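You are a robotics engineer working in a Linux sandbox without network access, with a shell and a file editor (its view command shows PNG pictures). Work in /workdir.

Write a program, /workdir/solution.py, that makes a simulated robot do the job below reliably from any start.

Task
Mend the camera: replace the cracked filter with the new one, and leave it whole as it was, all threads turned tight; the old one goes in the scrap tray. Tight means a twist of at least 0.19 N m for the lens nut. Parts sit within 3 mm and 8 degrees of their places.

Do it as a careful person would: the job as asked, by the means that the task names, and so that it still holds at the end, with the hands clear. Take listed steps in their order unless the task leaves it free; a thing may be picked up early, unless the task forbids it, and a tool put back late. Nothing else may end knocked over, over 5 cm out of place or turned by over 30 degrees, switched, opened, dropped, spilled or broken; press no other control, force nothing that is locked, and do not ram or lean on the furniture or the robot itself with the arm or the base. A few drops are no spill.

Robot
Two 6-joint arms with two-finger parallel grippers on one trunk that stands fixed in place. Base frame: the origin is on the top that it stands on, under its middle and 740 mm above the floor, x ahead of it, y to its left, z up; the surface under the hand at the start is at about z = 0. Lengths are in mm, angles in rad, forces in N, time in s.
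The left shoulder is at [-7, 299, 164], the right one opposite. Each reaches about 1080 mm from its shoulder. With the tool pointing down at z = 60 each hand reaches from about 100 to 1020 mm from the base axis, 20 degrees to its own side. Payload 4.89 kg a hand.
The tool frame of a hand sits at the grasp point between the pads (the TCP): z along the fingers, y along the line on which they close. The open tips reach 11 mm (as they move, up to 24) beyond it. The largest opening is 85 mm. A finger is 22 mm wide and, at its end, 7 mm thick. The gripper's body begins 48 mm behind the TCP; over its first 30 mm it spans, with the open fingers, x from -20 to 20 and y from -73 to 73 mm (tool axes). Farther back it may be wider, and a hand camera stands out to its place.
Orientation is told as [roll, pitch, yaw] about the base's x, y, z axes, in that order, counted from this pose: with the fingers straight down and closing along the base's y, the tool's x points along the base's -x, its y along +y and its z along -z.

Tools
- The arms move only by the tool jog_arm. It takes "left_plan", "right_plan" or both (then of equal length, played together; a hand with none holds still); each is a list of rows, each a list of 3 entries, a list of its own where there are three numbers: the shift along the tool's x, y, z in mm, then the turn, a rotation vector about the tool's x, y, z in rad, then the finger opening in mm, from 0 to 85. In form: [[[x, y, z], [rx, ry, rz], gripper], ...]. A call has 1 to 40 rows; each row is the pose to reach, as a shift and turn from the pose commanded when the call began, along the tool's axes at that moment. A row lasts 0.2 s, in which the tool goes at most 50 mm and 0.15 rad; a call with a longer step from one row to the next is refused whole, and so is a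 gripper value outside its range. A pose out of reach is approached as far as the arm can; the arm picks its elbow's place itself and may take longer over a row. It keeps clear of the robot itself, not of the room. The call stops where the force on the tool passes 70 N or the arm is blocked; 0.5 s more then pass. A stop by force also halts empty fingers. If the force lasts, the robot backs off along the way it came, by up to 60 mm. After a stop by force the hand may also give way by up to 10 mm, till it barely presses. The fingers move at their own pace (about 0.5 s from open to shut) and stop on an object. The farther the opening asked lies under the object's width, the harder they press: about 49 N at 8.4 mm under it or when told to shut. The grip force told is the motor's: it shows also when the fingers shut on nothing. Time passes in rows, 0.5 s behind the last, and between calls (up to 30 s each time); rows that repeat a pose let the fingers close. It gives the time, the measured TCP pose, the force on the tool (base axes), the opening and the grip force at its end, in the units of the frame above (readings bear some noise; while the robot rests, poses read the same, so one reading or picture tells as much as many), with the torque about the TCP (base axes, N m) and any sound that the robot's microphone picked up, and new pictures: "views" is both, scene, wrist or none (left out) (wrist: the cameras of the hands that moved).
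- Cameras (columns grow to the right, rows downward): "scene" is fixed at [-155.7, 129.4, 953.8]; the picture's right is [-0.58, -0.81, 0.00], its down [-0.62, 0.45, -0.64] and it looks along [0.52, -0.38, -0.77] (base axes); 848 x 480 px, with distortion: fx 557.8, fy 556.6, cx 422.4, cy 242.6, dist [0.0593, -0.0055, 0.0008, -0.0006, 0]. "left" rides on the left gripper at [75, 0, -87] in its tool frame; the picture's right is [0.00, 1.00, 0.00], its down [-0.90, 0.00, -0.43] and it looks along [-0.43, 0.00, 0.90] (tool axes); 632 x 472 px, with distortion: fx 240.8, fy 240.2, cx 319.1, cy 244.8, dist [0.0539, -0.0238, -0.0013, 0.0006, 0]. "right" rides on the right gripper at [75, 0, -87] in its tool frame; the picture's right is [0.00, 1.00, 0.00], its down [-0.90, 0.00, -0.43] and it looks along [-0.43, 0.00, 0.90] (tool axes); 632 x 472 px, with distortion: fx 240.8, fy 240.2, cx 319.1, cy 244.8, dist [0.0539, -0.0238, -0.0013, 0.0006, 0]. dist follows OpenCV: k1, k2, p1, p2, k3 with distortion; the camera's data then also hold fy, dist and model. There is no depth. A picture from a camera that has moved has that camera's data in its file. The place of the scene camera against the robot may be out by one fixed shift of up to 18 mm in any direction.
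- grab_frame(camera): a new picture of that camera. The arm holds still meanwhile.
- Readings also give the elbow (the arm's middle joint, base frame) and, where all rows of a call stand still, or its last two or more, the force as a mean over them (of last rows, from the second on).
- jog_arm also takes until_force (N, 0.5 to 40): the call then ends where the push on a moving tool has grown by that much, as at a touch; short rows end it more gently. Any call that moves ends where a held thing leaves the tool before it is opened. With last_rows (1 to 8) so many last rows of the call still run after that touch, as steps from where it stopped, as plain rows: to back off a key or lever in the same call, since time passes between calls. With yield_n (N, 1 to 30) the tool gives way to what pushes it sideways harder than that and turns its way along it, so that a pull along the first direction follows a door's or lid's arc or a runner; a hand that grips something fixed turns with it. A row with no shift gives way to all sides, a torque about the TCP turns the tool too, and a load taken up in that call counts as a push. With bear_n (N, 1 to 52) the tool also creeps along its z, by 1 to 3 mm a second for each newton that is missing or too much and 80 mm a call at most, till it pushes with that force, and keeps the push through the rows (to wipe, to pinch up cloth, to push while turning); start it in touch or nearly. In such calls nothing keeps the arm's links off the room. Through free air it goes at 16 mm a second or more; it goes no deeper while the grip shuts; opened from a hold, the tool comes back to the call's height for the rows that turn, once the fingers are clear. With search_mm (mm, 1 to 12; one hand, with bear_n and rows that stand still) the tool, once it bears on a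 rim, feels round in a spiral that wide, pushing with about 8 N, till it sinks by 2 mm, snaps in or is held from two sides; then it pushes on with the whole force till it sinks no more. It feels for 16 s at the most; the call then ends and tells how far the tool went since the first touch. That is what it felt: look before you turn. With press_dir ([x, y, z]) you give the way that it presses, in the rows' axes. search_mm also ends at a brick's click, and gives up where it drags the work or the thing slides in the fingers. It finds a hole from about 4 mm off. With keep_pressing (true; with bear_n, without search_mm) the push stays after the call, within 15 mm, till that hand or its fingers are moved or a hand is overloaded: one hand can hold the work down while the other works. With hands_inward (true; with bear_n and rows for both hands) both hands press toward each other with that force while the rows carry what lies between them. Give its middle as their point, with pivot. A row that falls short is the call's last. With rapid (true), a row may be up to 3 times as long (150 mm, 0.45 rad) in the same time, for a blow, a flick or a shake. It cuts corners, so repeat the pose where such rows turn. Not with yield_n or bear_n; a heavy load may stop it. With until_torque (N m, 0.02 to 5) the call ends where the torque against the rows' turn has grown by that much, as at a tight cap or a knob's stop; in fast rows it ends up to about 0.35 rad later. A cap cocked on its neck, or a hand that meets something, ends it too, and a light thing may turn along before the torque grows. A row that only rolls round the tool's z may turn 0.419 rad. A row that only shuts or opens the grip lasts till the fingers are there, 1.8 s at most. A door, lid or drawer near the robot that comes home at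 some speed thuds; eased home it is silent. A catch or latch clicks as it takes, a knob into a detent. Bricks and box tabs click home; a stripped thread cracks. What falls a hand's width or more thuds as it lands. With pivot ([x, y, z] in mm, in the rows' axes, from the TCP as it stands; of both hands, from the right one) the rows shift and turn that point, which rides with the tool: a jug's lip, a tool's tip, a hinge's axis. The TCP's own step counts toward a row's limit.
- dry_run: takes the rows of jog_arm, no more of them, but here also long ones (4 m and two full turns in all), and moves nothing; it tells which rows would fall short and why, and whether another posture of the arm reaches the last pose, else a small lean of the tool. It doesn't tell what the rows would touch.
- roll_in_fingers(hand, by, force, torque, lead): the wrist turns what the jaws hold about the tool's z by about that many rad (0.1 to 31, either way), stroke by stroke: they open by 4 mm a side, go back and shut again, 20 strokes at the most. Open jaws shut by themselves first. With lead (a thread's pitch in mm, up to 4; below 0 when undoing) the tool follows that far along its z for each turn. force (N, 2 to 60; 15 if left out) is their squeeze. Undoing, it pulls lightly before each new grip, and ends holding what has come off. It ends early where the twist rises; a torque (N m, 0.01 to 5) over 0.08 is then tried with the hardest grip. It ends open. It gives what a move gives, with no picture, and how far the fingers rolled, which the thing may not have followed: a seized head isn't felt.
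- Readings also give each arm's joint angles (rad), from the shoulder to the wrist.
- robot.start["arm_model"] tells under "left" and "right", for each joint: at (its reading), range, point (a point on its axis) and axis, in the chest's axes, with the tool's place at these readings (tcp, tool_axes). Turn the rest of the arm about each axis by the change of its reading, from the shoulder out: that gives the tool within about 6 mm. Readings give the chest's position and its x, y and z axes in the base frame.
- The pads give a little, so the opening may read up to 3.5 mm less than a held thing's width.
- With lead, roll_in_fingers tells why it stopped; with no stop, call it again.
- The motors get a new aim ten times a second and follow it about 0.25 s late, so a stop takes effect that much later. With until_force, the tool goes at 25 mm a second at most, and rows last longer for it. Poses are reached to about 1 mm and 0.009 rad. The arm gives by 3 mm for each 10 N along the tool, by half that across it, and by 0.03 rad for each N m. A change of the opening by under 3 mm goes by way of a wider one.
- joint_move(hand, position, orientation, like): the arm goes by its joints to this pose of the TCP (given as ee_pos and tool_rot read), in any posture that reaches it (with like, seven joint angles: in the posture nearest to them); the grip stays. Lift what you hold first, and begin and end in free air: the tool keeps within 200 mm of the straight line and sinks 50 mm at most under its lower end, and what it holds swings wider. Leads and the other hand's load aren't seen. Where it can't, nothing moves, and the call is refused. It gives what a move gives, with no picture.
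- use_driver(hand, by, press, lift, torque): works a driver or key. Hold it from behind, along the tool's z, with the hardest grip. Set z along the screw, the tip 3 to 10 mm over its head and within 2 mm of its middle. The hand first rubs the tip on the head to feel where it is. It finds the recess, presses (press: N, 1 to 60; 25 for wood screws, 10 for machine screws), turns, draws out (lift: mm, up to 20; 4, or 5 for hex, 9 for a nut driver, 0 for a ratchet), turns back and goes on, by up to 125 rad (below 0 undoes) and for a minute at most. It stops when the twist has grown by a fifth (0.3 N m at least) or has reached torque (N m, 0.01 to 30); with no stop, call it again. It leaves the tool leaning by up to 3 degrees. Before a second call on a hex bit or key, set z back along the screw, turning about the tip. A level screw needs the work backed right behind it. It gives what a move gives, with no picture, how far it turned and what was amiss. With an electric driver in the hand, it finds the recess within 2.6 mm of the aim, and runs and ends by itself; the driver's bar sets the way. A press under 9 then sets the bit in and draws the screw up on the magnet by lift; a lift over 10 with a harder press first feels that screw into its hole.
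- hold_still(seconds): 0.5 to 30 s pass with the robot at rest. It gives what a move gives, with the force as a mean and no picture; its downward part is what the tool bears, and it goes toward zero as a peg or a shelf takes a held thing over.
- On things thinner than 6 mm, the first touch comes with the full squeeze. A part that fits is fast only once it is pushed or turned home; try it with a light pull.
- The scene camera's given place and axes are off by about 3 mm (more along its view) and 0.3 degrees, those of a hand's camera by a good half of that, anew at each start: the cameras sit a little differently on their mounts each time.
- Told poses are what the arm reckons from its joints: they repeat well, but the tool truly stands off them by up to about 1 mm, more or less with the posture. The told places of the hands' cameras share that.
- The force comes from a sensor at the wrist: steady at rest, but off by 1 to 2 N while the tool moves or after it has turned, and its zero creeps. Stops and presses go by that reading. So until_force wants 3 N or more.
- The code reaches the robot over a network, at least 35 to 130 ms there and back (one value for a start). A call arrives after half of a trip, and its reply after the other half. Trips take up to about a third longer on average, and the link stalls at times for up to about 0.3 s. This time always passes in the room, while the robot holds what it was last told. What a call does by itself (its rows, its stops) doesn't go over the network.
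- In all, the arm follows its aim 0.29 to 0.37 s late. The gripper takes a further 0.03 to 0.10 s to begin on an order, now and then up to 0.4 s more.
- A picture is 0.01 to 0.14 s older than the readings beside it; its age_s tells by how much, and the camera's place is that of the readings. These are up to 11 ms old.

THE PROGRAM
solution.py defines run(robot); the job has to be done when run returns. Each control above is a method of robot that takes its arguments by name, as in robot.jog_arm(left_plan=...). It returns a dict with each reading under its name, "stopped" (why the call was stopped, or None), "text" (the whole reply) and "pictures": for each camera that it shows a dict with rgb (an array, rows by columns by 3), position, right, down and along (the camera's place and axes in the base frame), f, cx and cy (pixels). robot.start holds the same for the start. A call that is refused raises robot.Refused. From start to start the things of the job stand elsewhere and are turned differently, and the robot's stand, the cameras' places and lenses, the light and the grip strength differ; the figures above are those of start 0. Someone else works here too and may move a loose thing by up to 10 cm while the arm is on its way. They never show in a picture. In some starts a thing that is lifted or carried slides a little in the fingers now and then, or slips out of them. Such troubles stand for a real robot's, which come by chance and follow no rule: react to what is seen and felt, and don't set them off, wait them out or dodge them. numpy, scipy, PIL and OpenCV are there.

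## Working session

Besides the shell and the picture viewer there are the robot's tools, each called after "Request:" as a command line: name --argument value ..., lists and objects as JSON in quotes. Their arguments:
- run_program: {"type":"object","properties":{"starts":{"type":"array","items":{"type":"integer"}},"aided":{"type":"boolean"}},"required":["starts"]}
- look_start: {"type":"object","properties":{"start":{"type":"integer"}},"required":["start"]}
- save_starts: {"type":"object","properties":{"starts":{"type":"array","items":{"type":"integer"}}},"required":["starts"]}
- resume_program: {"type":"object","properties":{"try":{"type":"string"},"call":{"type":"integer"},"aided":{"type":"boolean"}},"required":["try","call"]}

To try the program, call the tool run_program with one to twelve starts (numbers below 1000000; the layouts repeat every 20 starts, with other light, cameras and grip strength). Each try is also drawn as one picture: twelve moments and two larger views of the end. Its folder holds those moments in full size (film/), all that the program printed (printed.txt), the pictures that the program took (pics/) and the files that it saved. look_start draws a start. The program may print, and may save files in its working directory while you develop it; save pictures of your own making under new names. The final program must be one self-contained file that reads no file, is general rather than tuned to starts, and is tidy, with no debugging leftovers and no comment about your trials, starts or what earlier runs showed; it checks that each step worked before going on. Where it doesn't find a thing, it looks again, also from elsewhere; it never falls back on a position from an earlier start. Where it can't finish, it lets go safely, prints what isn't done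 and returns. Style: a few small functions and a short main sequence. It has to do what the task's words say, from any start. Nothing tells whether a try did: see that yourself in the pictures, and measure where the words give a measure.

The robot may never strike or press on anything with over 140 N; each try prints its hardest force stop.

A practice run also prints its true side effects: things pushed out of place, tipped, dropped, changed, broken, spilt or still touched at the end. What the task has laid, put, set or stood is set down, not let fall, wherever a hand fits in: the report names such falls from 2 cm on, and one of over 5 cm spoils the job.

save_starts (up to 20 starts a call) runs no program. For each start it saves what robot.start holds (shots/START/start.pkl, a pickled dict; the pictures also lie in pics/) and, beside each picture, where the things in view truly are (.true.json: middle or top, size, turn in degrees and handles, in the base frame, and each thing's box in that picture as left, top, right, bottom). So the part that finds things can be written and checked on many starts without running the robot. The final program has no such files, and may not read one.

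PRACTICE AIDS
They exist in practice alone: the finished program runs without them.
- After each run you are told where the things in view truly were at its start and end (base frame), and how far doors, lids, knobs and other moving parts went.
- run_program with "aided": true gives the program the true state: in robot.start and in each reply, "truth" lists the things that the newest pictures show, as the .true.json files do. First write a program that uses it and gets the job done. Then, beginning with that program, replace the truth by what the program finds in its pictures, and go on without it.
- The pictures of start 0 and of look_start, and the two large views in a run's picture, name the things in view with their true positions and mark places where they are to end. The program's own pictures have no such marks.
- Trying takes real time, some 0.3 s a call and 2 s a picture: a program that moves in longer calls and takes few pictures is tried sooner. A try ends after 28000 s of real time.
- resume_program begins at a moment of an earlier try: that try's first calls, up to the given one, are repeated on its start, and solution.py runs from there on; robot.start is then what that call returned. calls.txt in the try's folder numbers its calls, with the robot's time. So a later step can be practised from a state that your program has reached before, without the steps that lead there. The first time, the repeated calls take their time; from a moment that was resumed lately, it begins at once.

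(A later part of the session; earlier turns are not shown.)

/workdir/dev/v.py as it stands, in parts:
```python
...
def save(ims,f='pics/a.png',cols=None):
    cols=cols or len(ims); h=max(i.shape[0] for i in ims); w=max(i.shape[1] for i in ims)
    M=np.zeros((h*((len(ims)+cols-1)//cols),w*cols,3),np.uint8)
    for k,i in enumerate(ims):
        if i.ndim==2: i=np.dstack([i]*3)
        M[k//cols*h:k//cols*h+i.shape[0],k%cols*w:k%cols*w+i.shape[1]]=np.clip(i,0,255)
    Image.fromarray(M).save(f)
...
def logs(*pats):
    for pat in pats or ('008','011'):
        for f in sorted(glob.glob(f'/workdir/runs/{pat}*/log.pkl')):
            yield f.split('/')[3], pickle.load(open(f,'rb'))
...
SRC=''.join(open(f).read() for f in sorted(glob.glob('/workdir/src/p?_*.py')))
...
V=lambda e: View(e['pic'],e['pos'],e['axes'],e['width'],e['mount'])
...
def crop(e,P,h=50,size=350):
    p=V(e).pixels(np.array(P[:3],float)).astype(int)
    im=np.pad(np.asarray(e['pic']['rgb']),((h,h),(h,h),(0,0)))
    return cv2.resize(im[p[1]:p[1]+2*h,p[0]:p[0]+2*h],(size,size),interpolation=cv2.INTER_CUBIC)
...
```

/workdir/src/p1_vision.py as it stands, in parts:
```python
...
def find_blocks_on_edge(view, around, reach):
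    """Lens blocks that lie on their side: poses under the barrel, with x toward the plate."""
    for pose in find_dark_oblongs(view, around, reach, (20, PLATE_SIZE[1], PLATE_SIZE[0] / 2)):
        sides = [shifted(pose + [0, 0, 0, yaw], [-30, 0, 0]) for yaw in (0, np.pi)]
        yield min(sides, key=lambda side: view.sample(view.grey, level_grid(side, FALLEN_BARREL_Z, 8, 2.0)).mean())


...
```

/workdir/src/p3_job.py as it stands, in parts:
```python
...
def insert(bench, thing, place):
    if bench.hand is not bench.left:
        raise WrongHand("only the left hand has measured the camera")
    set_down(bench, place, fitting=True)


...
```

```bash
cd /workdir && cat src/p3_job.py; cat dev/side.py; cat dev/trace.py
```

```text
# ---------------------------------------------------------------- looking for things

def sighted(bench, view, thing, reach=None):
    """Look for a thing round its last known place in one view, and note where it is."""
    found, reach = [], reach or 220 + apart(view.tcp, thing.pose)
    for level in (0, FILTER_Z, NUT_Z):
        for rough in thing.kind.find(view, at_height(thing.pose, level), reach):
            ground = 0 if thing.kind is TRAY else bench.ground(rough, thing)
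            if abs(ground - level) < 10 and bench.in_sight(view, raised(rough, thing.kind.sizes[0][2] + 10), thing):
                found += thing.kind.find(view, at_height(rough, ground), 5)[:1]
    if thing.kind is FILTER:
        found = [pose for pose in found if is_cracked(view, pose) == thing.cracked]
    if found:
        thing.pose = min(found, key=lambda pose: apart(pose, thing.pose))
    return bool(found)


def look_around(bench, thing):
    """Views from over the thing's last known place first, then from all over the table."""
    x, y = thing.pose[:2]
    lattice = product(np.arange(bench.camera[0] + 150, -50, -130), range(-450, 451, 150), [250], [0])
    first = bench.ground(thing.pose, thing) + thing.kind.sizes[0][1] + 110
    for lookout in [(x, y, first, 0), (x, y, 300, 0)] + sorted(lattice, key=lambda place: apart(place, (x, y))):
        pose = bench.roomiest(bench.turned(lookout))
        if pose is not None:
            bench.travel(pose)
            yield bench.hand.look()


def locate(bench, thing):
    if not any(sighted(bench, view, thing) for view in look_around(bench, thing)):
        raise Trouble("it is nowhere to be seen")


def survey(bench):
    """Look over the table from high up until the camera shows at one place in several views."""
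    views, fixed = [], bench.fixed
    for lanes in ((120, -90), (15, -200), (230, 60)):
        for y, sense in zip(lanes, (-1, 1)):
            for x in (180, 240, 300, 360)[::sense]:
                bench.hand.go((x, y, HIGH_Z, 0))
                views.append(bench.hand.look())
        bench.fixed = fixed + find_leaflets(views)
        camera = agreed([pose for view in views
                         for pose in bench.unexplained(view, find_cameras(view, [*view.eye[:2], 0], 300), 40)])
        if camera is not None:
            return views, camera
    raise Trouble("the camera is nowhere to be seen")


def measure_camera(bench, rough):
    hand = bench.hand
    for lift in (0, 20, 45):
        views = []
        for yaw, z in ((np.pi / 2, 175), (np.pi / 4, 150), (0, 150), (-np.pi / 4, 150), (-np.pi / 2, 175)):
            bench.travel(rough + [0, 0, z + lift, yaw])
            views.append(hand.look())
        try:
            bench.camera, hand.mount = calibrate(views, rough, hand.mount)
            return
        except Trouble as trouble:
            print(f"Looking again: {trouble}.")
    raise Trouble("the camera cannot be measured")


def take_stock(bench):
    """Clear the right arm away, then find the camera with its parts, the new filter and the tray."""
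    for hand in (bench.right, bench.left):
        hand.go(at_height(hand.pose, HIGH_Z))
    bench.part_hands()
    views, rough = survey(bench)
    measure_camera(bench, rough)
    camera = bench.camera
    bench.bare_table = find_bare_table(views, camera)
    bench.fixed += [Box.standing(camera, FOOT_SIZE), Box.standing(camera, BODY_SIZE)]
    bench.fixed += [Box.standing(stud_pose(camera, side, 0), STUD_SIZE) for side in (1, -1)]
    for name, kind, seat in (("left nut", NUT, stud_pose(camera, 1, NUT_Z)),
                             ("right nut", NUT, stud_pose(camera, -1, NUT_Z)),
                             ("lens block", BLOCK, raised(camera, BLOCK_Z)),
                             ("cracked filter", FILTER, raised(camera, FILTER_Z))):
        bench.things[name] = Thing(kind, seat, seat, cracked=kind is FILTER)
    for name, kind, seat in (("scrap tray", TRAY, None), ("new filter", FILTER, raised(camera, FILTER_Z))):
        thing = Thing(kind, camera, seat)
        if not any(sighted(bench, view, thing, reach=450) for view in reversed(views)):
            locate(bench, thing)
        bench.things[name] = thing


# ---------------------------------------------------------------- the steps of the job

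def grip_pose(bench, thing):
    """A pose in which the hand can take a thing; the lens block is best taken square."""
    poses = bench.turned(raised(thing.pose, thing.kind.grip_z))
    if thing.kind is BLOCK:
        poses.sort(key=lambda pose: round(abs(wrap(pose[3] - thing.pose[3], np.pi)), 2))
    grip = bench.roomiest(poses, thing, least=-LEEWAY - 3 * bench.mishaps, plenty=4 if thing.kind is BLOCK else 20)
    if grip is None:
        raise WrongHand("this hand cannot get at it")
    return grip


def right_disc(bench, thing):
    """Take a disc on edge by its rim, and let go of it leaning, so that it settles on a face."""
    hand, width = bench.hand, thing.kind.width
    grip = grip_pose(bench, thing)
    bench.travel(raised(grip, 45))
    for yaw in (grip[3], grip[3] - np.copysign(np.pi / 2, grip[3])):
        hand.set_fingers(width + 24)
        hand.creep(np.r_[grip[:3], yaw])
        hand.set_fingers(SQUEEZE)
        if hand.reads("gripper_width") > width - 4:
            break
    lifted = np.r_[grip[:2], grip[2] + 12, -hand.sign * np.pi / 2]
    hand.creep(raised(hand.pose, 12))
    hand.tilt = (-0.75, 0.75)[bench.room(lifted + [[0, 70, 0, 0], [0, -70, 0, 0]], thing).argmax()]
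    hand.creep(lifted)
    hand.head_for(raised(lifted, -20), step=3.0, until_force=5)
    hand.set_fingers(width + 24)


def right_block(bench, block):
    """Take a fallen lens block by its barrel and pass it to the other hand."""
    hand, grip = bench.hand, grip_pose(bench, block)
    bench.travel(raised(grip, 45))
    hand.creep(at_height(grip, FILTER.grip_z))
    hand.hold(block)
    bench.change_hands()


def put_right(bench, thing, views):
    """Look through the views for a thing that lies on its side, and turn it onto a face."""
    find, around = thing.kind.find_on_edge, at_height(thing.pose, 0)
    pose = agreed([pose for view in views for pose in bench.unexplained(view, find(view, around, 220), 6, thing)])
    if pose is None:
        raise Trouble("it is nowhere to be seen")
    thing.pose = pose
    (right_block if thing.kind is BLOCK else right_disc)(bench, thing)


def unscrew(bench, nut, stud):
    hand, grip = bench.hand, raised(stud, NUT.grip_z) - [0, 0, 0, np.pi / 2]
    bench.travel(raised(grip, 45))
    hand.creep(grip, within=0.6)
    for _ in range(6):
        if hand.roll(-1, 30, UNDOING_TWIST) and hand.reads("gripper_width") < NUT.width + 2:
            nut.pose = raised(hand.pose, -NUT.grip_z)
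            hand.hold(nut)
            return hand.lift()
        hand.go(at_height(grip, hand.pose[2]), within=0.6)
    raise Trouble("it does not come off its thread")


def approach(bench, thing):
    """Look at a thing from close by and put the fingers round it. Tells whether it is still there."""
    hand, grip = bench.hand, grip_pose(bench, thing)
    bench.travel(raised(grip, 45))
    if not sighted(bench, hand.look(), thing, reach=10):
        return False
    grip[:2] = thing.pose[:2]
    hand.go(raised(grip, 42))
    hand.creep(grip, within=0.6)
    return True


def pick(bench, thing):
    hand = bench.hand
    hand.hold(thing)
    view = hand.look()
    pose, share = thing.kind.outline.fit(view, thing.pose, 3)
    if share < 0.45:
        raise Trouble("it does not lie true between the fingers")
    hand.note_hang(pose)
    hand.lift()
    if thing.kind is NUT and is_upside_down(view, pose):
        print("Turning the nut over.")
        bench.change_hands()


def take(bench, thing):
    """Find a thing, unscrew it if it is on a stud, and lift it clear."""
    bench.hand.opening = thing.kind.width + APPROACH_GAP
    last_known, views = thing.pose, []
    for view in look_around(bench, thing):
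        if sighted(bench, view, thing):
            stud = stud_pose(bench.camera, np.sign(thing.pose[1] - bench.camera[1]), NUT_Z)
            if thing.kind is NUT and apart(stud, thing.pose) < 6:
                return unscrew(bench, thing, stud)
            if approach(bench, thing):
                return pick(bench, thing)
            thing.pose = last_known
        views.append(view)
    put_right(bench, thing, views)
    raise Trouble("it lay on its side")


def set_down(bench, place, fitting=False):
    """Carry the load to a place and lower it until it rests there; feel for the way into a fit."""
    hand = bench.hand
    bench.travel(raised(hand.pose_for(place), 34))
    if not hand.note_slide() and fitting:
        raise Trouble("it has shifted in the fingers")
    hand.go(raised(hand.pose_for(place), 26), within=0.5)
    hand.head_for(raised(hand.pose_for(place), -6), step=3.0, until_force=5)
    if hand.load.pose[2] > place[2] + 1.8:
        hand.note_slide()
    if hand.load.pose[2] > place[2] + 1.8 and fitting:
        hand.stay(rows=4, bear_n=8, search_mm=4)
    if abs(hand.load.pose[2] - place[2]) > (2.5 if fitting else 13):
        hand.go(raised(hand.pose, 26))
        raise Trouble("it does not come to rest at the right height")
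    hand.release()


def confirm(bench, thing, place, within):
    """Lift the hand, and see that the thing stays at its place."""
    hand = bench.hand
    hand.go(raised(hand.pose, 48))
    pose, share = thing.kind.outline.fit(hand.look(), at_height(thing.pose, place[2]), 3)
    if share < 0.5 or apart(pose, place) > within:
        raise Trouble("it does not sit in its place")
    thing.pose = pose


def put_aside(bench, thing):
    spot = bench.free_spot()
    set_down(bench, spot)
    confirm(bench, thing, spot, 10)


def put_in_tray(bench, thing):
    hand, tray = bench.hand, bench.things["scrap tray"]
    locate(bench, tray)
    above = bench.roomiest(bench.turned([*tray.pose[:2], TRAY_WALL + thing.kind.grip_z + 15, 0]), but=tray)
    if above is None:
        raise WrongHand("this hand cannot get at the tray")
    set_down(bench, at_height(above, TRAY_WALL))
    confirm(bench, thing, at_height(above, TRAY_WALL), 10)
    locate(bench, tray)
    if np.any(np.abs((thing.pose - tray.pose)[:3] @ turn(tray.pose[3])) > np.divide(TRAY_SIZE, 2) - [15, 15, 0]):
        raise Trouble("it is not in the tray")


def insert(bench, thing, place):
    if bench.hand is not bench.left:
        raise WrongHand("only the left hand has measured the camera")
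    set_down(bench, place, fitting=True)


def put_in_place(bench, thing):
    insert(bench, thing, thing.seat)
    confirm(bench, thing, thing.seat, 2.2)


def bears_twist(hand):
    """Twist a nut on in small steps. Tells whether the wrist felt the proof twist."""
    slack, twists = hand.reads("torque")[2], [0, 0]
    hand.set_fingers(0)
    while len(twists) < 26 and np.mean(twists[-3:]) < PROOF_TWIST:
        hand.jog([[[0, 0, 0], [0, 0, 0.025], 0]])
        twists.append(hand.reads("torque")[2] - slack)
    hand.set_fingers(NUT.width + RELEASE_GAP)
    return np.mean(twists[-3:]) >= PROOF_TWIST


def screw_tight(bench, nut):
    hand, grip = bench.hand, raised(nut.seat, NUT.grip_z)
    insert(bench, nut, raised(nut.seat, THREAD_LENGTH))
    hand.go(raised(grip, THREAD_LENGTH), within=0.6)
    for _ in range(5):
        if hand.roll(1, 15, TIGHTENING_TWIST):
            break
        hand.go(at_height(grip, max(hand.pose[2], grip[2])), within=0.6)
    hand.go(grip, within=0.6)
    tight = bears_twist(hand)
    hand.go(raised(grip, 20))
    nut.pose, share = NUT_FACE.fit(hand.look(), raised(nut.seat, 1), 3, free=(0, 0, 1, 0))
    if not tight or share < 0.4 or abs(nut.pose[2] - nut.seat[2]) > 2:
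        raise Trouble("it is not screwed home")


def let_go(bench):
    """Leave the hand empty and clear, with whatever it held set down."""
    hand = bench.hand
    try:
        if apart(bench.idle.pose, WAY_ASIDE[bench.idle.side][-1]) > 50:
            bench.part_hands()
        if hand.load:
            put_aside(bench, hand.load)
    except Trouble:
        if hand.load:
            hand.head_for(at_height(hand.pose, hand.load.kind.grip_z), step=4.0, until_force=5)
            hand.release()
    hand.tilt = 0.0
    hand.head_for(at_height(hand.pose, max(hand.pose[2], 170)))


def carry_out(bench, name, step):
    """Take a thing and do a step with it; after a mishap, begin again from where it then lies."""
    hand = bench.left
    for bench.mishaps in range(9):
        try:
            if bench.hand is not hand:
                bench.change_hands()
            take(bench, bench.things[name])
            return step(bench, bench.things[name])
        except Trouble as trouble:
            print(f"The {name}: {trouble}.")
            let_go(bench)
            if isinstance(trouble, WrongHand):
                hand = bench.idle
    raise Trouble(f"too many mishaps with the {name}")


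def run(robot):
    bench = Bench(robot)
    steps = [("left nut", put_aside), ("right nut", put_aside), ("lens block", put_aside),
             ("cracked filter", put_in_tray), ("new filter", put_in_place), ("lens block", put_in_place),
             ("left nut", screw_tight), ("right nut", screw_tight)]
    try:
        take_stock(bench)
        while steps:
            carry_out(bench, *steps[0])
            steps.pop(0)
        print("The camera is mended.")
    except (Trouble, robot.Refused) as trouble:
        print(f"Giving up: {trouble}. Not done:",
              "; ".join(f"{name}, {step.__name__.replace('_', ' ')}" for name, step in steps))
    let_go(bench)

def lay_on_side(bench,thing,spot,yaw):
    hand=bench.hand; k=thing.kind
    place=np.array([*spot,0,np.pi/2+hand.hang[3]]); set_down(bench,place); hand.go(raised(hand.pose,60))
    def rel(d,w,n,**k): hand.jog([[(np.array(d)@hand.axes*i/n).tolist(),(np.array([0,0,w])@hand.axes*i/n).tolist(),hand.opening] for i in range(1,n+1)],**k)
    hand.tilt=0.6; u=np.array([0,np.sin(.6),-np.cos(.6),0]); tip=np.array([spot[0],spot[1]+3,34 if k is BLOCK else 9,np.pi/2])
    hand.go(raised(tip-23.5*u,50)); hand.creep(tip-23.5*u); hand.set_fingers(k.width-8.5); hand.go(raised(hand.pose,50))
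    hand.tilt=-0.95; hand.go(hand.pose)
    rel([0,0,0],yaw,8); rel([0,0,-80],0,20,until_force=6); hand.set_fingers(k.width+8)
    rel([0,0,150],0,12); rel([0,0,0],-yaw,8)
    hand.tilt=0; hand.go(np.array([*spot,200,0])); thing.pose=np.array([spot[0]-50,spot[1]+40,100,0])
def _run(robot):
    bench=Bench(robot); take_stock(bench); rng=np.random.default_rng(int(bench.camera[0]*100)); c=bench.camera
    for key in ('new filter','left nut','right nut','lens block'):
        def lay(bench,thing): lay_on_side(bench,thing,(c[0]+70,c[1]+225),rng.uniform(-.6,.2))
        def away(bench,thing):
            bench.travel(np.array([c[0]-60,c[1]-150,200,0])); put_aside(bench,thing)
        try:
            if key=='new filter': continue
            if key!='left nut': carry_out(bench,key,lay)
            carry_out(bench,key,away)
        except Trouble as t: print(t); break


# ================= development tracing (not part of the final program)
import sys, pickle, traceback, inspect
LOG=[]; TR=open('trace.txt','w'); _run=run
def tr(*a): print(*a,file=TR,flush=True)
class Spy:
    def __init__(s,robot): s._r=robot; s.start=robot.start; s.Refused=robot.Refused; s.n=0
    def __getattr__(s,name):
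        f=getattr(s._r,name)
        def call(**kw):
            r=f(**kw); s.n+=1
            chain='>'.join(x.function for x in inspect.stack(0)[1:][::-1] if x.function not in ('run','carry_out','jog','head_for','call','<module>') and x.frame.f_globals is globals())
            if name=='dry_run':
                if 'every row' not in r['text']: tr(s.n,chain,'DRY',r['text'][:90].replace('\n',' '))
                return r
            k=kw.get('hand') or ('left' if 'left_plan' in kw else 'right')
            tr(s.n,chain,k[0],r['time_s'],r[k+'_ee_pos'],r[k+'_tool_rot'][1:],'F',r[k+'_contact_force'],'T',r[k+'_torque'][2],'w',r[k+'_gripper_width'],r[k+'_finger_force'],r.get('fingers rolled',''),r.get('sound',''),(r['stopped'] or '')[:70], f'PIC{len(LOG)}' if kw.get('views') else '', np.round(r[k+'_joint angles'],1) if '_hands' in chain else '')
            return r
        return call
_look=Hand.look
def look(s):
    v=_look(s); LOG.append(dict(tag=inspect.stack(0)[1].function,side=s.side,pic=v.lens,pos=v.tcp,axes=v.tool_axes,width=v.opening,mount=s.mount,yaw=s.pose[3],truth=s.reply.get('truth'),hang=s.hang,
        things={k:t.pose for k,t in BENCH.things.items()},load=[k for k,t in BENCH.things.items() if t is s.load],n=s.robot.n)); return v
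Hand.look=look
_nh=Hand.note_hang
def note_hang(s,p): _nh(s,p); tr('   hang',np.round(s.hang,3))
Hand.note_hang=note_hang
_fit=Outline.fit
def fit(s,*a,**k):
    r=_fit(s,*a,**k); c=sys._getframe(1).f_code.co_name
    if c in ('confirm','screw_tight','pick'): tr('   fit',c,np.round(r[0],2),round(r[1],2))
    return r
Outline.fit=fit
_bi=Bench.__init__
def bench_init(s,robot):
    global BENCH; BENCH=s; _bi(s,robot)
Bench.__init__=bench_init
_co=carry_out; STATES=[]
def carry_out(bench,name,step):
    tr('STEP',name,step.__name__,'after call',bench.hand.robot.n)
    STATES.append(dict(n=bench.hand.robot.n,time=bench.hand.reply['time_s'],camera=bench.camera,mount=bench.left.mount,bare=bench.bare_table,fixed=[(b.centre,b.axes,b.half) for b in bench.fixed],things={k:(t.pose,t.seat) for k,t in bench.things.items()}))
    if len(STATES)==1: tr('   camera',np.round(bench.camera,3),'mount',np.round(bench.left.mount,3))
    return _co(bench,name,step)
def run(robot):
    np.set_printoptions(suppress=True,linewidth=200)
    try: _run(Spy(robot))
    except Exception: traceback.print_exc(file=TR); print(traceback.format_exc()[-400:])
    finally: TR.flush(); pickle.dump(LOG,open('log.pkl','wb')); pickle.dump(STATES,open('states.pkl','wb'))
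```

```bash
cd /workdir && cat dev/g.sh; cat runs/025_start0/printed.txt | head; dev/g.sh 025_start0 "right_block|hand_over|offer" | tail -50; ls runs/025_start0
```

```text
#!/bin/bash
# g.sh run pattern : compact grep of a trace
grep -E "$2" /workdir/runs/$1/trace.txt | sed -E 's/^([0-9]+) [a-z_>]*>([a-z_]+>[a-z_]+>[a-z_]+) /\1 \2 /; s/ T [-0-9.]+//; s/, /,/g; s/stopped in row/row/; s/\((left|right) hand\)//' | cut -c1-${3:-150}
Turning the nut over.
The lens block: it is not between the fingers.
The lens block: the hand was stopped on its way.
The lens block: it slipped out of the fingers.
The lens block: it is nowhere to be seen.
too many mishaps with the lens block
117 look>look>stay l 524.9 [369.7,329.6,389.9] [0.0,0.006] F [0.0,0.4,-0.6] w 25.2 38.3    PIC21 [-0.1 -0.5  0.   1.8  1.3  1.6 -0.1]
118 hand_over>offer>go l 529.0 [370.7,330.8,390.5] [1.569,-1.452] F [3.3,4.0,-4.6] w 25.2 38.4     [-0.9 -0.1  0.   2.   0.2  0.9 -0. ]
119 hand_over>offer>go l 531.3 [370.0,59.2,389.6] [1.567,-1.648] F [3.2,4.4,-4.0] w 25.2 38.5     [-0.1 -0.2  0.   2.   0.2  0.1 -0.1]
120 hand_over>offer>go l 532.5 [370.3,60.1,390.6] [1.566,0.348] F [3.1,4.4,-4.4] w 25.2 38.0     [-0.1 -0.2  0.   2.   0.3  0.   0. ]
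121 hand_over>offer>go r 535.8 [370.8,-330.4,390.7] [0.0,-0.007] F [-0.9,4.1,-0.5] w 46.1 0.1     [-0.9 -0.2  0.   2.   0.2  0.9 -1.6]
122 hand_over>offer>go r 538.2 [367.8,-59.8,390.1] [0.0,0.003] F [-2.1,3.4,-0.1] w 46.1 0.1     [-0.1 -0.2  0.   2.   0.3  0.1 -1.6]
123 hand_over>offer>go r 539.3 [370.0,-60.0,390.0] [0.0,0.001] F [-0.2,3.3,-0.5] w 46.1 0.0     [-0.1 -0.2  0.   2.   0.3  0.1 -1.5]
124 hand_over>creep>go r 543.7 [370.2,22.4,391.0] [0.007,0.004] F [-0.9,0.4,0.0] w 46.1 0.0     [ 0.2 -0.1  0.   1.9  0.3 -0.2 -1.5]
125 hold>set_fingers>stay r 545.5 [370.0,22.3,390.8] [0.005,0.004] F [-0.7,1.5,1.1] w 25.2 34.5     [ 0.2 -0.1  0.   1.9  0.3 -0.2 -1.5]
126 release>set_fingers>stay l 546.6 [370.2,60.2,390.6] [1.565,0.7] F [3.5,4.1,-4.3] w 36.0 0.0     [-0.1 -0.2  0.   2.   0.3  0.   0.1]
232 right_block>travel>go l 743.1 [210.0,-104.4,251.0] [-0.003,0.004] F [-1.4,-4.6,1.8] w 50.0 0.2     
233 right_block>travel>go l 744.9 [210.2,-105.0,95.6] [-0.002,-0.005] F [-2.1,-3.8,2.1] w 50.0 0.1     
234 right_block>creep>go l 748.6 [209.6,-103.8,28.4] [0.003,0.0] F [0.7,0.1,0.5] w 50.0 0.0     
235 hold>set_fingers>stay l 749.8 [209.6,-103.8,28.3] [0.003,0.0] F [0.6,0.2,0.2] w 28.1 0.0     
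236 hold>set_fingers>stay l 750.9 [210.1,-104.2,28.3] [0.003,0.0] F [0.2,-0.2,0.3] w 50.0 0.0     
280 right_block>travel>go l 824.0 [355.4,108.8,249.5] [-0.006,-1.747] F [0.5,-6.9,0.6] w 50.0 0.0     
281 right_block>travel>go l 825.8 [354.8,110.3,96.7] [0.0,-1.747] F [0.4,-6.9,0.2] w 50.0 0.0     
282 right_block>creep>go l 828.0 [354.8,109.4,67.8] [0.0,-1.747] F [-0.5,0.0,0.4] w 50.0 0.0   row 8 : the force on the tool changed by as much  
317 right_block>travel>go l 891.9 [354.8,150.0,251.7] [0.0,-1.693] F [0.6,0.2,-0.2] w 50.0 0.1     
318 right_block>travel>go l 893.6 [354.8,151.0,96.3] [0.002,-1.691] F [0.6,0.2,0.0] w 50.0 0.1     
319 right_block>creep>go l 897.4 [354.9,150.1,28.7] [0.002,-1.691] F [-0.2,0.0,-0.1] w 50.0 0.0     
320 hold>set_fingers>stay l 898.5 [355.0,150.2,28.9] [-0.003,-1.682] F [-0.8,0.8,2.9] w 35.6 38.4     
321 change_hands>travel>go l 901.3 [354.0,149.4,388.9] [-0.002,-1.682] F [-0.7,0.3,-2.9] w 35.6 39.0     [ 0.4 -0.3  0.   1.7  1.4  1.6 -1.3]
322 change_hands>travel>go l 904.8 [371.1,330.2,391.4] [-0.002,-0.005] F [-1.2,6.2,-2.7] w 35.6 38.1     [-0.1 -0.5  0.   1.8  1.3  1.6 -0.1]
323 right_block>change_hands>go r 907.6 [230.1,-758.9,380.5] [-0.002,-1.201] F [-0.5,-0.8,1.8] w 36.0 0.1     [-1.5 -0.3  0.   1.7  1.4  1.6 -0.3]
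324 right_block>change_hands>go r 910.6 [378.4,-560.7,390.0] [0.002,-0.499] F [-0.4,-0.5,-0.3] w 36.0 0.0     [-0.8 -0.4  0.   1.8  1.4  1.6 -0.3]
325 right_block>change_hands>go r 912.8 [369.2,-330.1,389.1] [0.003,-0.002] F [-1.0,-1.0,-1.2] w 36.0 0.0     [-0.1 -0.5  0.   1.8  1.3  1.6 -0.1]
326 hand_over>offer>go l 916.1 [370.0,330.0,390.2] [0.217,1.567] F [-0.9,12.2,-2.9] w 35.6 38.4     [-0.3 -0.5  0.   1.8  1.3  1.4  1.2]
327 hand_over>offer>go l 918.4 [371.4,59.3,388.1] [0.208,1.574] F [0.1,12.5,-3.1] w 35.6 38.4     [ 0.5 -0.2  0.   1.7  1.6  1.4  2.1]
328 hand_over>offer>go l 919.6 [370.0,60.6,390.3] [0.208,1.574] F [0.0,11.8,-3.2] w 35.6 38.4     [ 0.5 -0.2  0.   1.7  1.6  1.4  2.1]
329 hand_over>offer>go r 922.9 [370.7,-330.4,390.3] [-0.002,-0.002] F [-0.8,2.9,-0.8] w 56.2 0.0     [-0.9 -0.1  0.   2.   0.2  0.9 -1.6]
330 hand_over>offer>go r 925.3 [367.8,-59.7,389.5] [-0.002,0.003] F [-0.2,2.9,-1.9] w 56.2 0.1     [-0.1 -0.2  0.   2.   0.2  0.1 -1.6]
331 hand_over>offer>go r 926.4 [370.5,-59.8,390.5] [-0.003,0.003] F [-1.3,2.6,-1.3] w 56.2 0.1     [-0.1 -0.2  0.   2.   0.2  0.1 -1.6]
332 hand_over>creep>go r 932.2 [369.6,58.6,380.7] [0.003,0.0] F [0.8,-0.8,0.1] w 56.2 0.0     [ 0.3 -0.   0.   1.9  0.3 -0.3 -1.6]
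333 hold>set_fingers>stay r 933.3 [369.7,58.1,381.2] [0.002,0.0] F [0.8,-1.7,0.8] w 36.0 43.1     [ 0.3 -0.   0.   1.9  0.3 -0.3 -1.6]
334 release>set_fingers>stay l 934.5 [370.0,60.4,390.5] [0.206,1.574] F [-0.6,12.0,-2.2] w 46.8 0.1     [ 0.5 -0.2  0.   1.7  1.6  1.4  2.1]
335 change_hands>part_hands>go r 935.9 [369.0,-55.1,383.6] [0.0,0.002] F [0.6,0.9,0.2] w 28.1 0.0   row 5 : the held thing left the tool; the comma  [
calls.txt
film
film.png
log.pkl
pics
printed.txt
solution.py
states.pkl
trace.txt
```

```bash
cd /workdir && cat runs/025_start9/printed.txt | head; dev/g.sh 025_start9 "right_block" | tail -50
```

```text
The right nut: it lay on its side.
Turning the nut over.
The lens block: it slipped out of the fingers.
The lens block: this hand cannot get at it.
The lens block: it is nowhere to be seen.
The lens block: this hand cannot get at it.
too many mishaps with the lens block
281 right_block>travel>go l 812.6 [347.8,206.9,94.5] [-0.005,1.232] F [0.9,-0.4,-0.7] w 50.0 0.0     
282 right_block>creep>go l 816.3 [348.5,205.8,28.8] [0.002,1.241] F [0.0,-0.2,-0.3] w 50.0 0.1     
283 hold>set_fingers>stay l 818.1 [348.5,205.8,29.0] [0.002,1.248] F [-0.4,-0.2,-0.8] w 36.0 43.4     
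284 change_hands>travel>go l 821.2 [348.1,206.1,389.5] [0.003,1.248] F [-0.6,-0.8,-0.2] w 28.0 0.0   row 10 : the held thing left the tool; the comma 
313 grip_pose>roomiest>reaches DRY left hand would fall short: row 3 (row 3: the arm would meet the robot's body; short by 6.
314 grip_pose>roomiest>reaches DRY left hand would fall short: row 3 (row 3: the arm would meet the robot's body; short by 6.
315 grip_pose>roomiest>reaches DRY left hand would fall short: row 3 (row 3: the arm would meet the robot's body; short by 6.
316 grip_pose>roomiest>reaches DRY left hand would fall short: row 3 (row 3: the arm would meet the robot's body; short by 6.
317 grip_pose>roomiest>reaches DRY left hand would fall short: row 3 (row 3: the arm would meet the robot's body; short by 6.
318 grip_pose>roomiest>reaches DRY left hand would fall short: row 3 (row 3: the arm would meet the robot's body; short by 6.
319 grip_pose>roomiest>reaches DRY left hand would fall short: row 3 (row 3: the arm would meet the robot's body; short by 44
320 grip_pose>roomiest>reaches DRY left hand would fall short: row 3 (row 3: the arm would meet the robot's body; short by 6.
321 grip_pose>roomiest>reaches DRY left hand would fall short: row 3 (row 3: the arm would meet the robot's body; short by 6.
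322 grip_pose>roomiest>reaches DRY left hand would fall short: row 2,3 (row 2: joint 6 at its end (1 is at the shoulder); sh
323 grip_pose>roomiest>reaches DRY left hand would fall short: row 3 (row 3: the arm would meet the robot's body; short by 6.
324 grip_pose>roomiest>reaches DRY left hand would fall short: row 3 (row 3: the arm would meet the robot's body; short by 6.
```

```bash
cd /workdir && cat dev/v.py; grep -n "STEP\|PIC" runs/025_start0/trace.txt | sed -n '25,70p' | sed -E 's/ F \[.*PIC/ PIC/' | cut -c1-140
```

```text
import json, numpy as np, cv2
from PIL import Image
def load(f):
    f=f[:-4] if f.endswith('.png') else f
    d=json.load(open(f+'.json'))
    for k in ('position','right','down','along','dist'): d[k]=np.array(d[k],float)
    d['rgb']=np.array(Image.open(f+'.png').convert('RGB')); return d
def project(p,P):
    q=np.asarray(P,float)-p['position']; z=np.maximum(q@p['along'],1e-3)
    x,y=q@p['right']/z,q@p['down']/z
    k1,k2,p1,p2,k3=p['dist']; r=np.minimum(x*x+y*y,3)
    g=1+r*(k1+r*(k2+r*k3))
    return np.stack([p['f']*(x*g+2*p1*x*y+p2*(r+2*x*x))+p['cx'],p['fy']*(y*g+p1*(r+2*y*y)+2*p2*x*y)+p['cy']],-1)
def plane(p,o,a,b,ra,rb,res,grid=10):
    A,B=np.meshgrid(np.arange(*ra,res),np.arange(*rb,res))
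    P=np.array(o,float)+A[...,None]*np.array(a,float)+B[...,None]*np.array(b,float)
    uv=project(p,P).astype(np.float32)
    im=cv2.remap(p['rgb'],uv[...,0],uv[...,1],cv2.INTER_CUBIC)
    if grid:
        for u in range(int(np.ceil(ra[0]/grid))*grid,ra[1],grid):
            for v in range(int(np.ceil(rb[0]/grid))*grid,rb[1],grid):
                c=(255,0,0) if (u==0 or v==0) else (0,255,0) if (u%50==0 or v%50==0) else (255,255,0)
                cv2.circle(im,(int(round((u-ra[0])/res)),int(round((v-rb[0])/res))),1,c,-1)
    return im
def save(ims,f='pics/a.png',cols=None):
    cols=cols or len(ims); h=max(i.shape[0] for i in ims); w=max(i.shape[1] for i in ims)
    M=np.zeros((h*((len(ims)+cols-1)//cols),w*cols,3),np.uint8)
    for k,i in enumerate(ims):
        if i.ndim==2: i=np.dstack([i]*3)
        M[k//cols*h:k//cols*h+i.shape[0],k%cols*w:k%cols*w+i.shape[1]]=np.clip(i,0,255)
    Image.fromarray(M).save(f)
import pickle,glob
def logs(*pats):
    for pat in pats or ('008','011'):
        for f in sorted(glob.glob(f'/workdir/runs/{pat}*/log.pkl')):
            yield f.split('/')[3], pickle.load(open(f,'rb'))
def true(e,name,near=None):
    ts=[t for t in e['truth'] if t['name']==name]
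    if not ts: return None
    near=e['pos'] if near is None else near
    t=min(ts,key=lambda t:np.linalg.norm(np.array(t.get('centre',t.get('top'))[:2])-near[:2]))
    t=dict(t); t['p']=np.array(t.get('centre',t.get('top')),float); return t
SRC=''.join(open(f).read() for f in sorted(glob.glob('/workdir/src/p?_*.py')))
np.set_printoptions(precision=2,suppress=True,linewidth=220,sign=' ')
def anytrue(L,name): return next(x for x in (true(e,name) for e in L if e['truth']) if x)
SRC+='''
V=lambda e: View(e['pic'],e['pos'],e['axes'],e['width'],e['mount'])
def draw(im,v,boxes,k=1,col=(255,255,0)):
    for b in boxes:
        S=2*np.indices((2,2,2)).reshape(3,-1).T-1
        for s in S:
            for t in S:
                if np.abs(s-t).sum()==2:
                    P=b.centre+(np.linspace(s,t,60)*b.half)@b.axes.T; q=(P-v.eye)@v.axes; P=P[(q[:,2]>10)&(np.hypot(q[:,0],q[:,1])<1.7*q[:,2])]
                    if len(P)>1: cv2.polylines(im,[((v.pixels(P)+.5)*k).astype(np.int32)],False,col,1)
    return im
'''
SRC+='''
def crop(e,P,h=50,size=350):
    p=V(e).pixels(np.array(P[:3],float)).astype(int)
    im=np.pad(np.asarray(e['pic']['rgb']),((h,h),(h,h),(0,0)))
    return cv2.resize(im[p[1]:p[1]+2*h,p[0]:p[0]+2*h],(size,size),interpolation=cv2.INTER_CUBIC)
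'''
125:117 _run>take>pick>change_hands>hand_over>note_slide>look>look>stay l 524.9 [369.7, 329.6, 389.9] [0.0, 0.006] PIC21 [-0.1 -0.5  0.   1.
149:139 _run>away>put_aside>set_down>note_slide>look>look>stay r 577.7 [303.5, -233.1, 60.3] [-0.003, -0.529] PIC22 
155:144 _run>away>put_aside>set_down>note_slide>look>look>stay r 584.8 [304.0, -232.8, 28.5] [0.005, -0.527] PIC23 
159:147 _run>away>put_aside>confirm>look>look>stay r 588.3 [303.4, -232.7, 76.3] [-0.003, -0.527] PIC24 
161:STEP lens block lay after call 147
175:162 _run>take>look_around>look>look>stay l 617.3 [280.6, -64.8, 307.5] [0.004, 0.002] PIC25 
177:165 _run>take>approach>look>look>stay l 621.4 [280.2, -64.7, 154.5] [0.0, 0.002] PIC26 
184:171 _run>take>pick>look>look>stay l 630.3 [280.0, -64.9, 110.5] [-0.002, -0.004] PIC27 
191:176 _run>lay>lay_on_side>set_down>note_slide>look>look>stay l 639.8 [350.4, 160.9, 85.6] [-0.005, 1.571] PIC28 
209:STEP lens block away after call 192
212:196 _run>take>look_around>look>look>stay l 679.3 [300.5, 200.5, 247.5] [0.001, 0.002] PIC29 
214:199 _run>take>look_around>look>look>stay l 682.5 [300.3, 200.5, 300.1] [-0.002, -0.007] PIC30 
217:203 _run>take>approach>look>look>stay l 688.8 [281.5, -41.9, 154.5] [0.0, -1.045] PIC31 
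220:207 _run>take>look_around>look>look>stay l 694.4 [300.1, 150.0, 250.0] [0.0, 0.002] PIC32 
223:211 _run>take>approach>look>look>stay l 701.6 [359.6, 129.0, 96.1] [0.002, -1.517] PIC33 
226:215 _run>take>look_around>look>look>stay l 708.3 [300.2, 299.6, 249.9] [-0.005, 0.002] PIC34 
228:218 _run>take>look_around>look>look>stay l 712.6 [430.4, 150.4, 249.5] [-0.002, 0.002] PIC35 
230:221 _run>take>look_around>look>look>stay l 717.0 [170.4, 150.4, 251.7] [0.004, 0.002] PIC36 
232:224 _run>take>look_around>look>look>stay l 722.1 [431.0, 298.8, 250.8] [-0.002, -0.007] PIC37 
234:227 _run>take>look_around>look>look>stay l 727.4 [301.0, -0.2, 251.7] [0.002, 0.002] PIC38 
236:230 _run>take>look_around>look>look>stay l 733.6 [430.6, 0.3, 251.8] [0.002, 0.002] PIC39 
245:241 _run>take>look_around>look>look>stay l 756.9 [210.5, -104.6, 247.9] [0.002, -0.525] PIC40 
247:244 _run>take>look_around>look>look>stay l 760.2 [210.4, -104.6, 300.5] [0.0, -0.526] PIC41 
250:248 _run>take>look_around>look>look>stay l 764.9 [170.6, -150.1, 250.2] [-0.002, -0.515] PIC42 
253:252 _run>take>approach>look>look>stay l 771.8 [360.0, 131.5, 96.3] [0.0, -1.742] PIC43 
256:256 _run>take>look_around>look>look>stay l 778.0 [300.4, -150.4, 249.1] [0.002, -0.524] PIC44 
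258:259 _run>take>look_around>look>look>stay l 782.6 [170.4, -0.8, 248.9] [-0.002, -0.524] PIC45 
260:262 _run>take>look_around>look>look>stay l 786.8 [299.9, 0.7, 250.3] [-0.003, -0.522] PIC46 
262:265 _run>take>look_around>look>look>stay l 791.9 [40.5, -150.6, 251.1] [0.002, -0.522] PIC47 
266:270 _run>take>look_around>look>look>stay l 799.7 [40.5, 0.4, 251.6] [0.0, -0.522] PIC48 
270:275 _run>take>look_around>look>look>stay l 809.4 [170.6, -299.5, 251.9] [0.0, -0.529] PIC49 
272:278 _run>take>look_around>look>look>stay l 815.1 [300.5, -300.2, 252.0] [0.002, -0.52] PIC50 
279:287 _run>take>look_around>look>look>stay l 836.5 [354.9, 108.8, 247.7] [-0.003, 0.525] PIC51 
281:290 _run>take>look_around>look>look>stay l 839.9 [354.5, 109.2, 300.2] [0.002, 0.525] PIC52 
284:294 _run>take>look_around>look>look>stay l 844.7 [300.8, 150.1, 251.0] [-0.004, 0.525] PIC53 
286:297 _run>take>look_around>look>look>stay l 848.8 [429.8, 149.7, 250.6] [0.002, 0.526] PIC54 
288:300 _run>take>look_around>look>look>stay l 853.2 [299.1, 0.6, 249.9] [0.002, 0.516] PIC55 
290:303 _run>take>look_around>look>look>stay l 857.2 [430.4, 0.2, 250.4] [-0.006, 0.525] PIC56 
292:306 _run>take>look_around>look>look>stay l 862.4 [170.3, 149.5, 251.1] [0.007, 0.525] PIC57 
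294:309 _run>take>look_around>look>look>stay l 868.7 [300.5, 300.1, 251.8] [0.0, 0.524] PIC58 
296:312 _run>take>look_around>look>look>stay l 874.3 [430.2, 299.9, 252.6] [-0.003, 0.525] PIC59 
298:315 _run>take>look_around>look>look>stay l 881.5 [169.5, 0.7, 252.9] [-0.003, 0.525] PIC60 
340:357 _run>take>look_around>look>look>stay l 982.3 [430.8, -149.5, 250.6] [-0.007, 1.047] PIC61 
343:361 _run>take>approach>look>look>stay l 992.5 [286.1, -82.3, 154.4] [0.003, -2.616] PIC62 
347:366 _run>take>look_around>look>look>stay l 1000.5 [300.2, -149.5, 250.1] [-0.005, -1.046] PIC63 
351:371 _run>take>look_around>look>look>stay l 1007.4 [171.2, 0.3, 250.7] [0.001, -1.045] PIC64 
```

View /workdir/runs/025_start0/film.png

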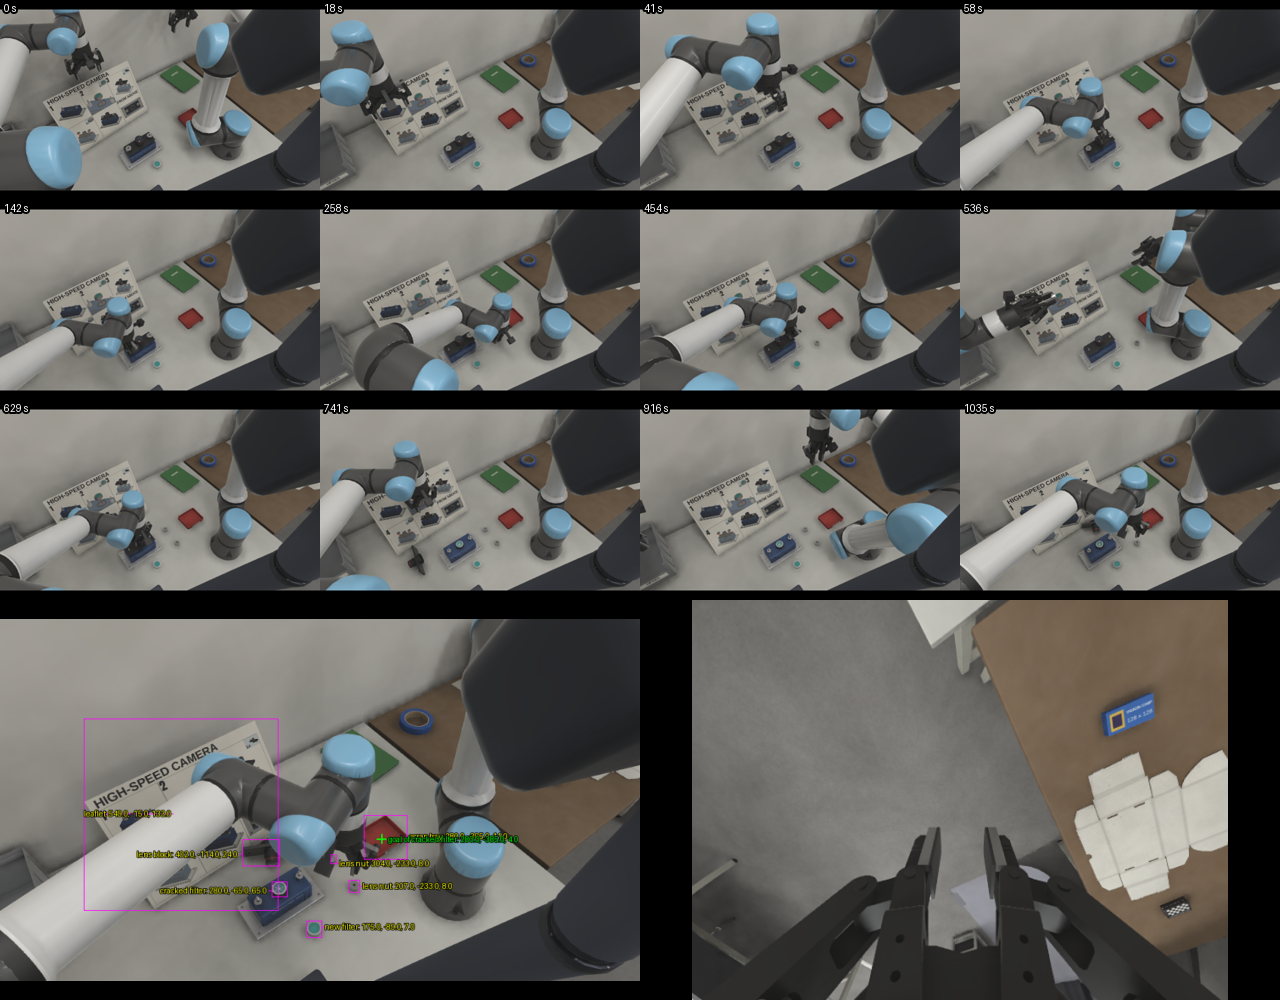

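```bash
cd /workdir && cat > dev/t8.py <<'E'
import sys; sys.path.insert(0,'dev')
from v import *; exec(SRC)
for name,L in logs('025_start0'):
    ims=[]
    for i in list(range(29,40))+list(range(51,61)):
        e=L[i]; v=V(e)
        ps=list(find_blocks_on_edge(v,np.array([300,200,0,0.]),220))
        print(i,e['tag'],e['pos'],[np.round(p[[0,1,3]],1).tolist() for p in ps])
        if i in (29,32,34,35,36,37,38,39): ims.append(crop(e,[355,135,20],90,300))
    save(ims,cols=4)
E
python3 dev/t8.py
```

```text
29 look_around [ 300.5  200.5  247.5] [[341.2, 157.5, 4.5], [282.1, -54.6, 0.1], [288.0, -52.0, 3.1], [282.0, -100.0, 0.0], [510.4, 226.9, -1.5], [285.0, -109.0, 3.1], [210.0, -109.0, 3.1], [210.0, -103.0, 3.1], [210.0, -106.0, 3.1]]
30 look_around [ 300.3  200.5  300.1] [[356.2, 157.5, 4.5], [609.0, 233.0, -1.6], [288.0, -55.0, 3.1], [282.1, -57.6, 0.1], [288.0, -109.0, 3.1], [282.0, -109.0, 0.0], [87.0, 413.0, 0.0], [449.6, 95.1, 1.7]]
31 approach [281.5 -41.9 154.5] [[288.0, -64.0, 3.1], [285.0, -64.0, 0.0], [363.8, 142.5, -1.4], [460.8, 139.0, 4.5]]
32 look_around [ 300.1  150.   250. ] [[356.2, 154.5, 4.5], [288.0, -55.0, 3.1], [282.1, -57.6, 0.1], [282.0, -109.0, 0.0], [210.0, -100.0, 3.1], [210.0, -103.0, 3.1], [210.0, -106.0, 3.1], [210.0, -109.0, 3.1], [489.8, 100.4, 1.0], [464.2, 95.5, 1.7]]
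33 approach [ 359.6  129.    96.1] [[337.3, 114.8, 1.9], [480.0, 227.0, -1.6]]
34 look_around [ 300.2  299.6  249.9] [[343.8, 154.0, 4.5], [282.0, -37.0, 0.0], [282.0, -91.0, 0.0], [285.0, -10.0, 3.1], [102.0, 419.0, 0.0], [102.0, 422.0, 0.0]]
35 look_around [ 430.4  150.4  249.5] [[356.2, 154.5, 4.5], [513.0, 509.0, 3.1], [527.0, -23.2, 3.4], [294.0, -55.0, 0.0], [504.0, 131.0, 3.1]]
36 look_around [ 170.4  150.4  251.7] [[344.2, 151.5, 4.5], [-9.0, -43.0, -1.6], [21.0, -19.0, 0.0], [276.0, -55.0, 3.1], [78.8, 389.6, -1.0], [-3.4, -15.9, 1.7], [204.0, -109.0, 3.1], [204.0, -106.0, 3.1], [204.0, -100.0, 3.1], [204.0, -103.0, 3.1]]
37 look_around [ 431.   298.8  250.8] [[513.0, 464.0, 3.1], [355.8, 148.0, 4.5], [524.9, -64.4, 3.2], [457.8, 78.7, 0.3], [475.3, 222.2, 4.4], [315.0, -16.0, 1.6]]
38 look_around [301.   -0.2 251.7] [[291.0, -64.0, 3.1], [285.0, -64.0, 0.0], [338.2, 145.5, 4.5], [540.0, -36.0, 2.1], [216.0, -100.0, 3.1], [216.0, -103.0, 3.1], [216.0, -106.0, 3.1], [216.0, -109.0, 3.1], [216.0, -97.0, 3.1]]
39 look_around [ 430.6    0.3  251.8] [[349.8, 148.0, 4.5], [639.0, 11.0, 3.1], [330.0, -64.0, 3.1], [525.0, -13.0, 3.1], [466.0, 158.0, -0.5]]
51 look_around [ 354.9  108.8  247.7] [[356.2, 151.5, 4.5], [276.1, -63.6, 0.1], [541.2, -20.7, 3.5], [95.4, 385.2, -0.6], [594.0, 248.0, -1.6], [591.0, 248.0, -1.6], [597.0, 248.0, -1.6], [600.0, 248.0, -1.6], [606.0, 248.0, -1.6], [603.0, 248.0, -1.6], [609.0, 188.0, 1.6], [457.3, 102.8, 1.9]]
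52 look_around [ 354.5  109.2  300.2] [[356.2, 151.5, 4.5], [285.0, -61.0, 3.1], [276.1, -66.6, 0.1], [503.8, -31.2, 0.8], [500.8, -28.2, 0.8], [506.8, -34.2, 0.8], [80.8, 386.2, -0.8], [438.8, 151.5, -1.4], [467.8, 140.2, -0.8], [603.0, 239.0, -1.6], [606.0, 239.0, -1.6], [609.0, 239.0, -1.6]]
53 look_around [ 300.8  150.1  251. ] [[356.2, 151.5, 4.5], [288.0, -58.0, 3.1], [282.1, -60.6, 0.1], [78.8, 383.6, -1.0], [515.2, -30.4, 4.1]]
54 look_around [ 429.8  149.7  250.6] [[353.2, 154.5, 4.5], [639.0, -52.0, 3.1], [496.0, -44.3, 0.7], [507.0, 128.0, 3.1], [507.0, 134.0, 3.1], [507.0, 131.0, 3.1], [507.0, 137.0, 3.1], [507.0, 125.0, 3.1], [432.4, 151.9, -1.5]]
55 look_around [ 299.1    0.6  249.9] [[291.0, -61.0, 3.1], [342.0, -61.0, 3.1], [350.2, 139.5, 4.5], [485.8, 158.2, -0.8]]
56 look_around [ 430.4    0.2  250.4] [[330.0, -64.0, 3.1], [345.7, 146.2, 4.3], [525.0, -7.0, 3.1], [609.2, 101.2, 3.9]]
57 look_around [ 170.3  149.5  251.1] [[279.0, -58.0, 3.1], [269.8, -61.2, 0.8], [65.8, 377.2, -0.8], [294.0, -109.0, 0.0], [57.0, 485.0, 3.1], [-6.0, 461.0, -1.6], [58.2, 469.0, -1.3]]
58 look_around [ 300.5  300.1  251.8] [[353.2, 157.5, 4.5], [417.0, 410.0, 0.0], [88.0, 395.0, -0.5], [484.0, 81.7, 0.7], [273.1, -0.6, 0.1], [434.3, 70.8, 1.1]]
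59 look_around [ 430.2  299.9  252.6] [[515.2, 217.5, 4.5], [350.8, 124.8, 0.8], [511.2, 105.3, 3.5]]
60 look_around [ 169.5    0.7  252.9] [[-9.0, 8.0, 1.6], [279.0, -64.0, 3.1], [344.6, 139.9, 4.6], [76.8, 358.0, 4.5]]
```

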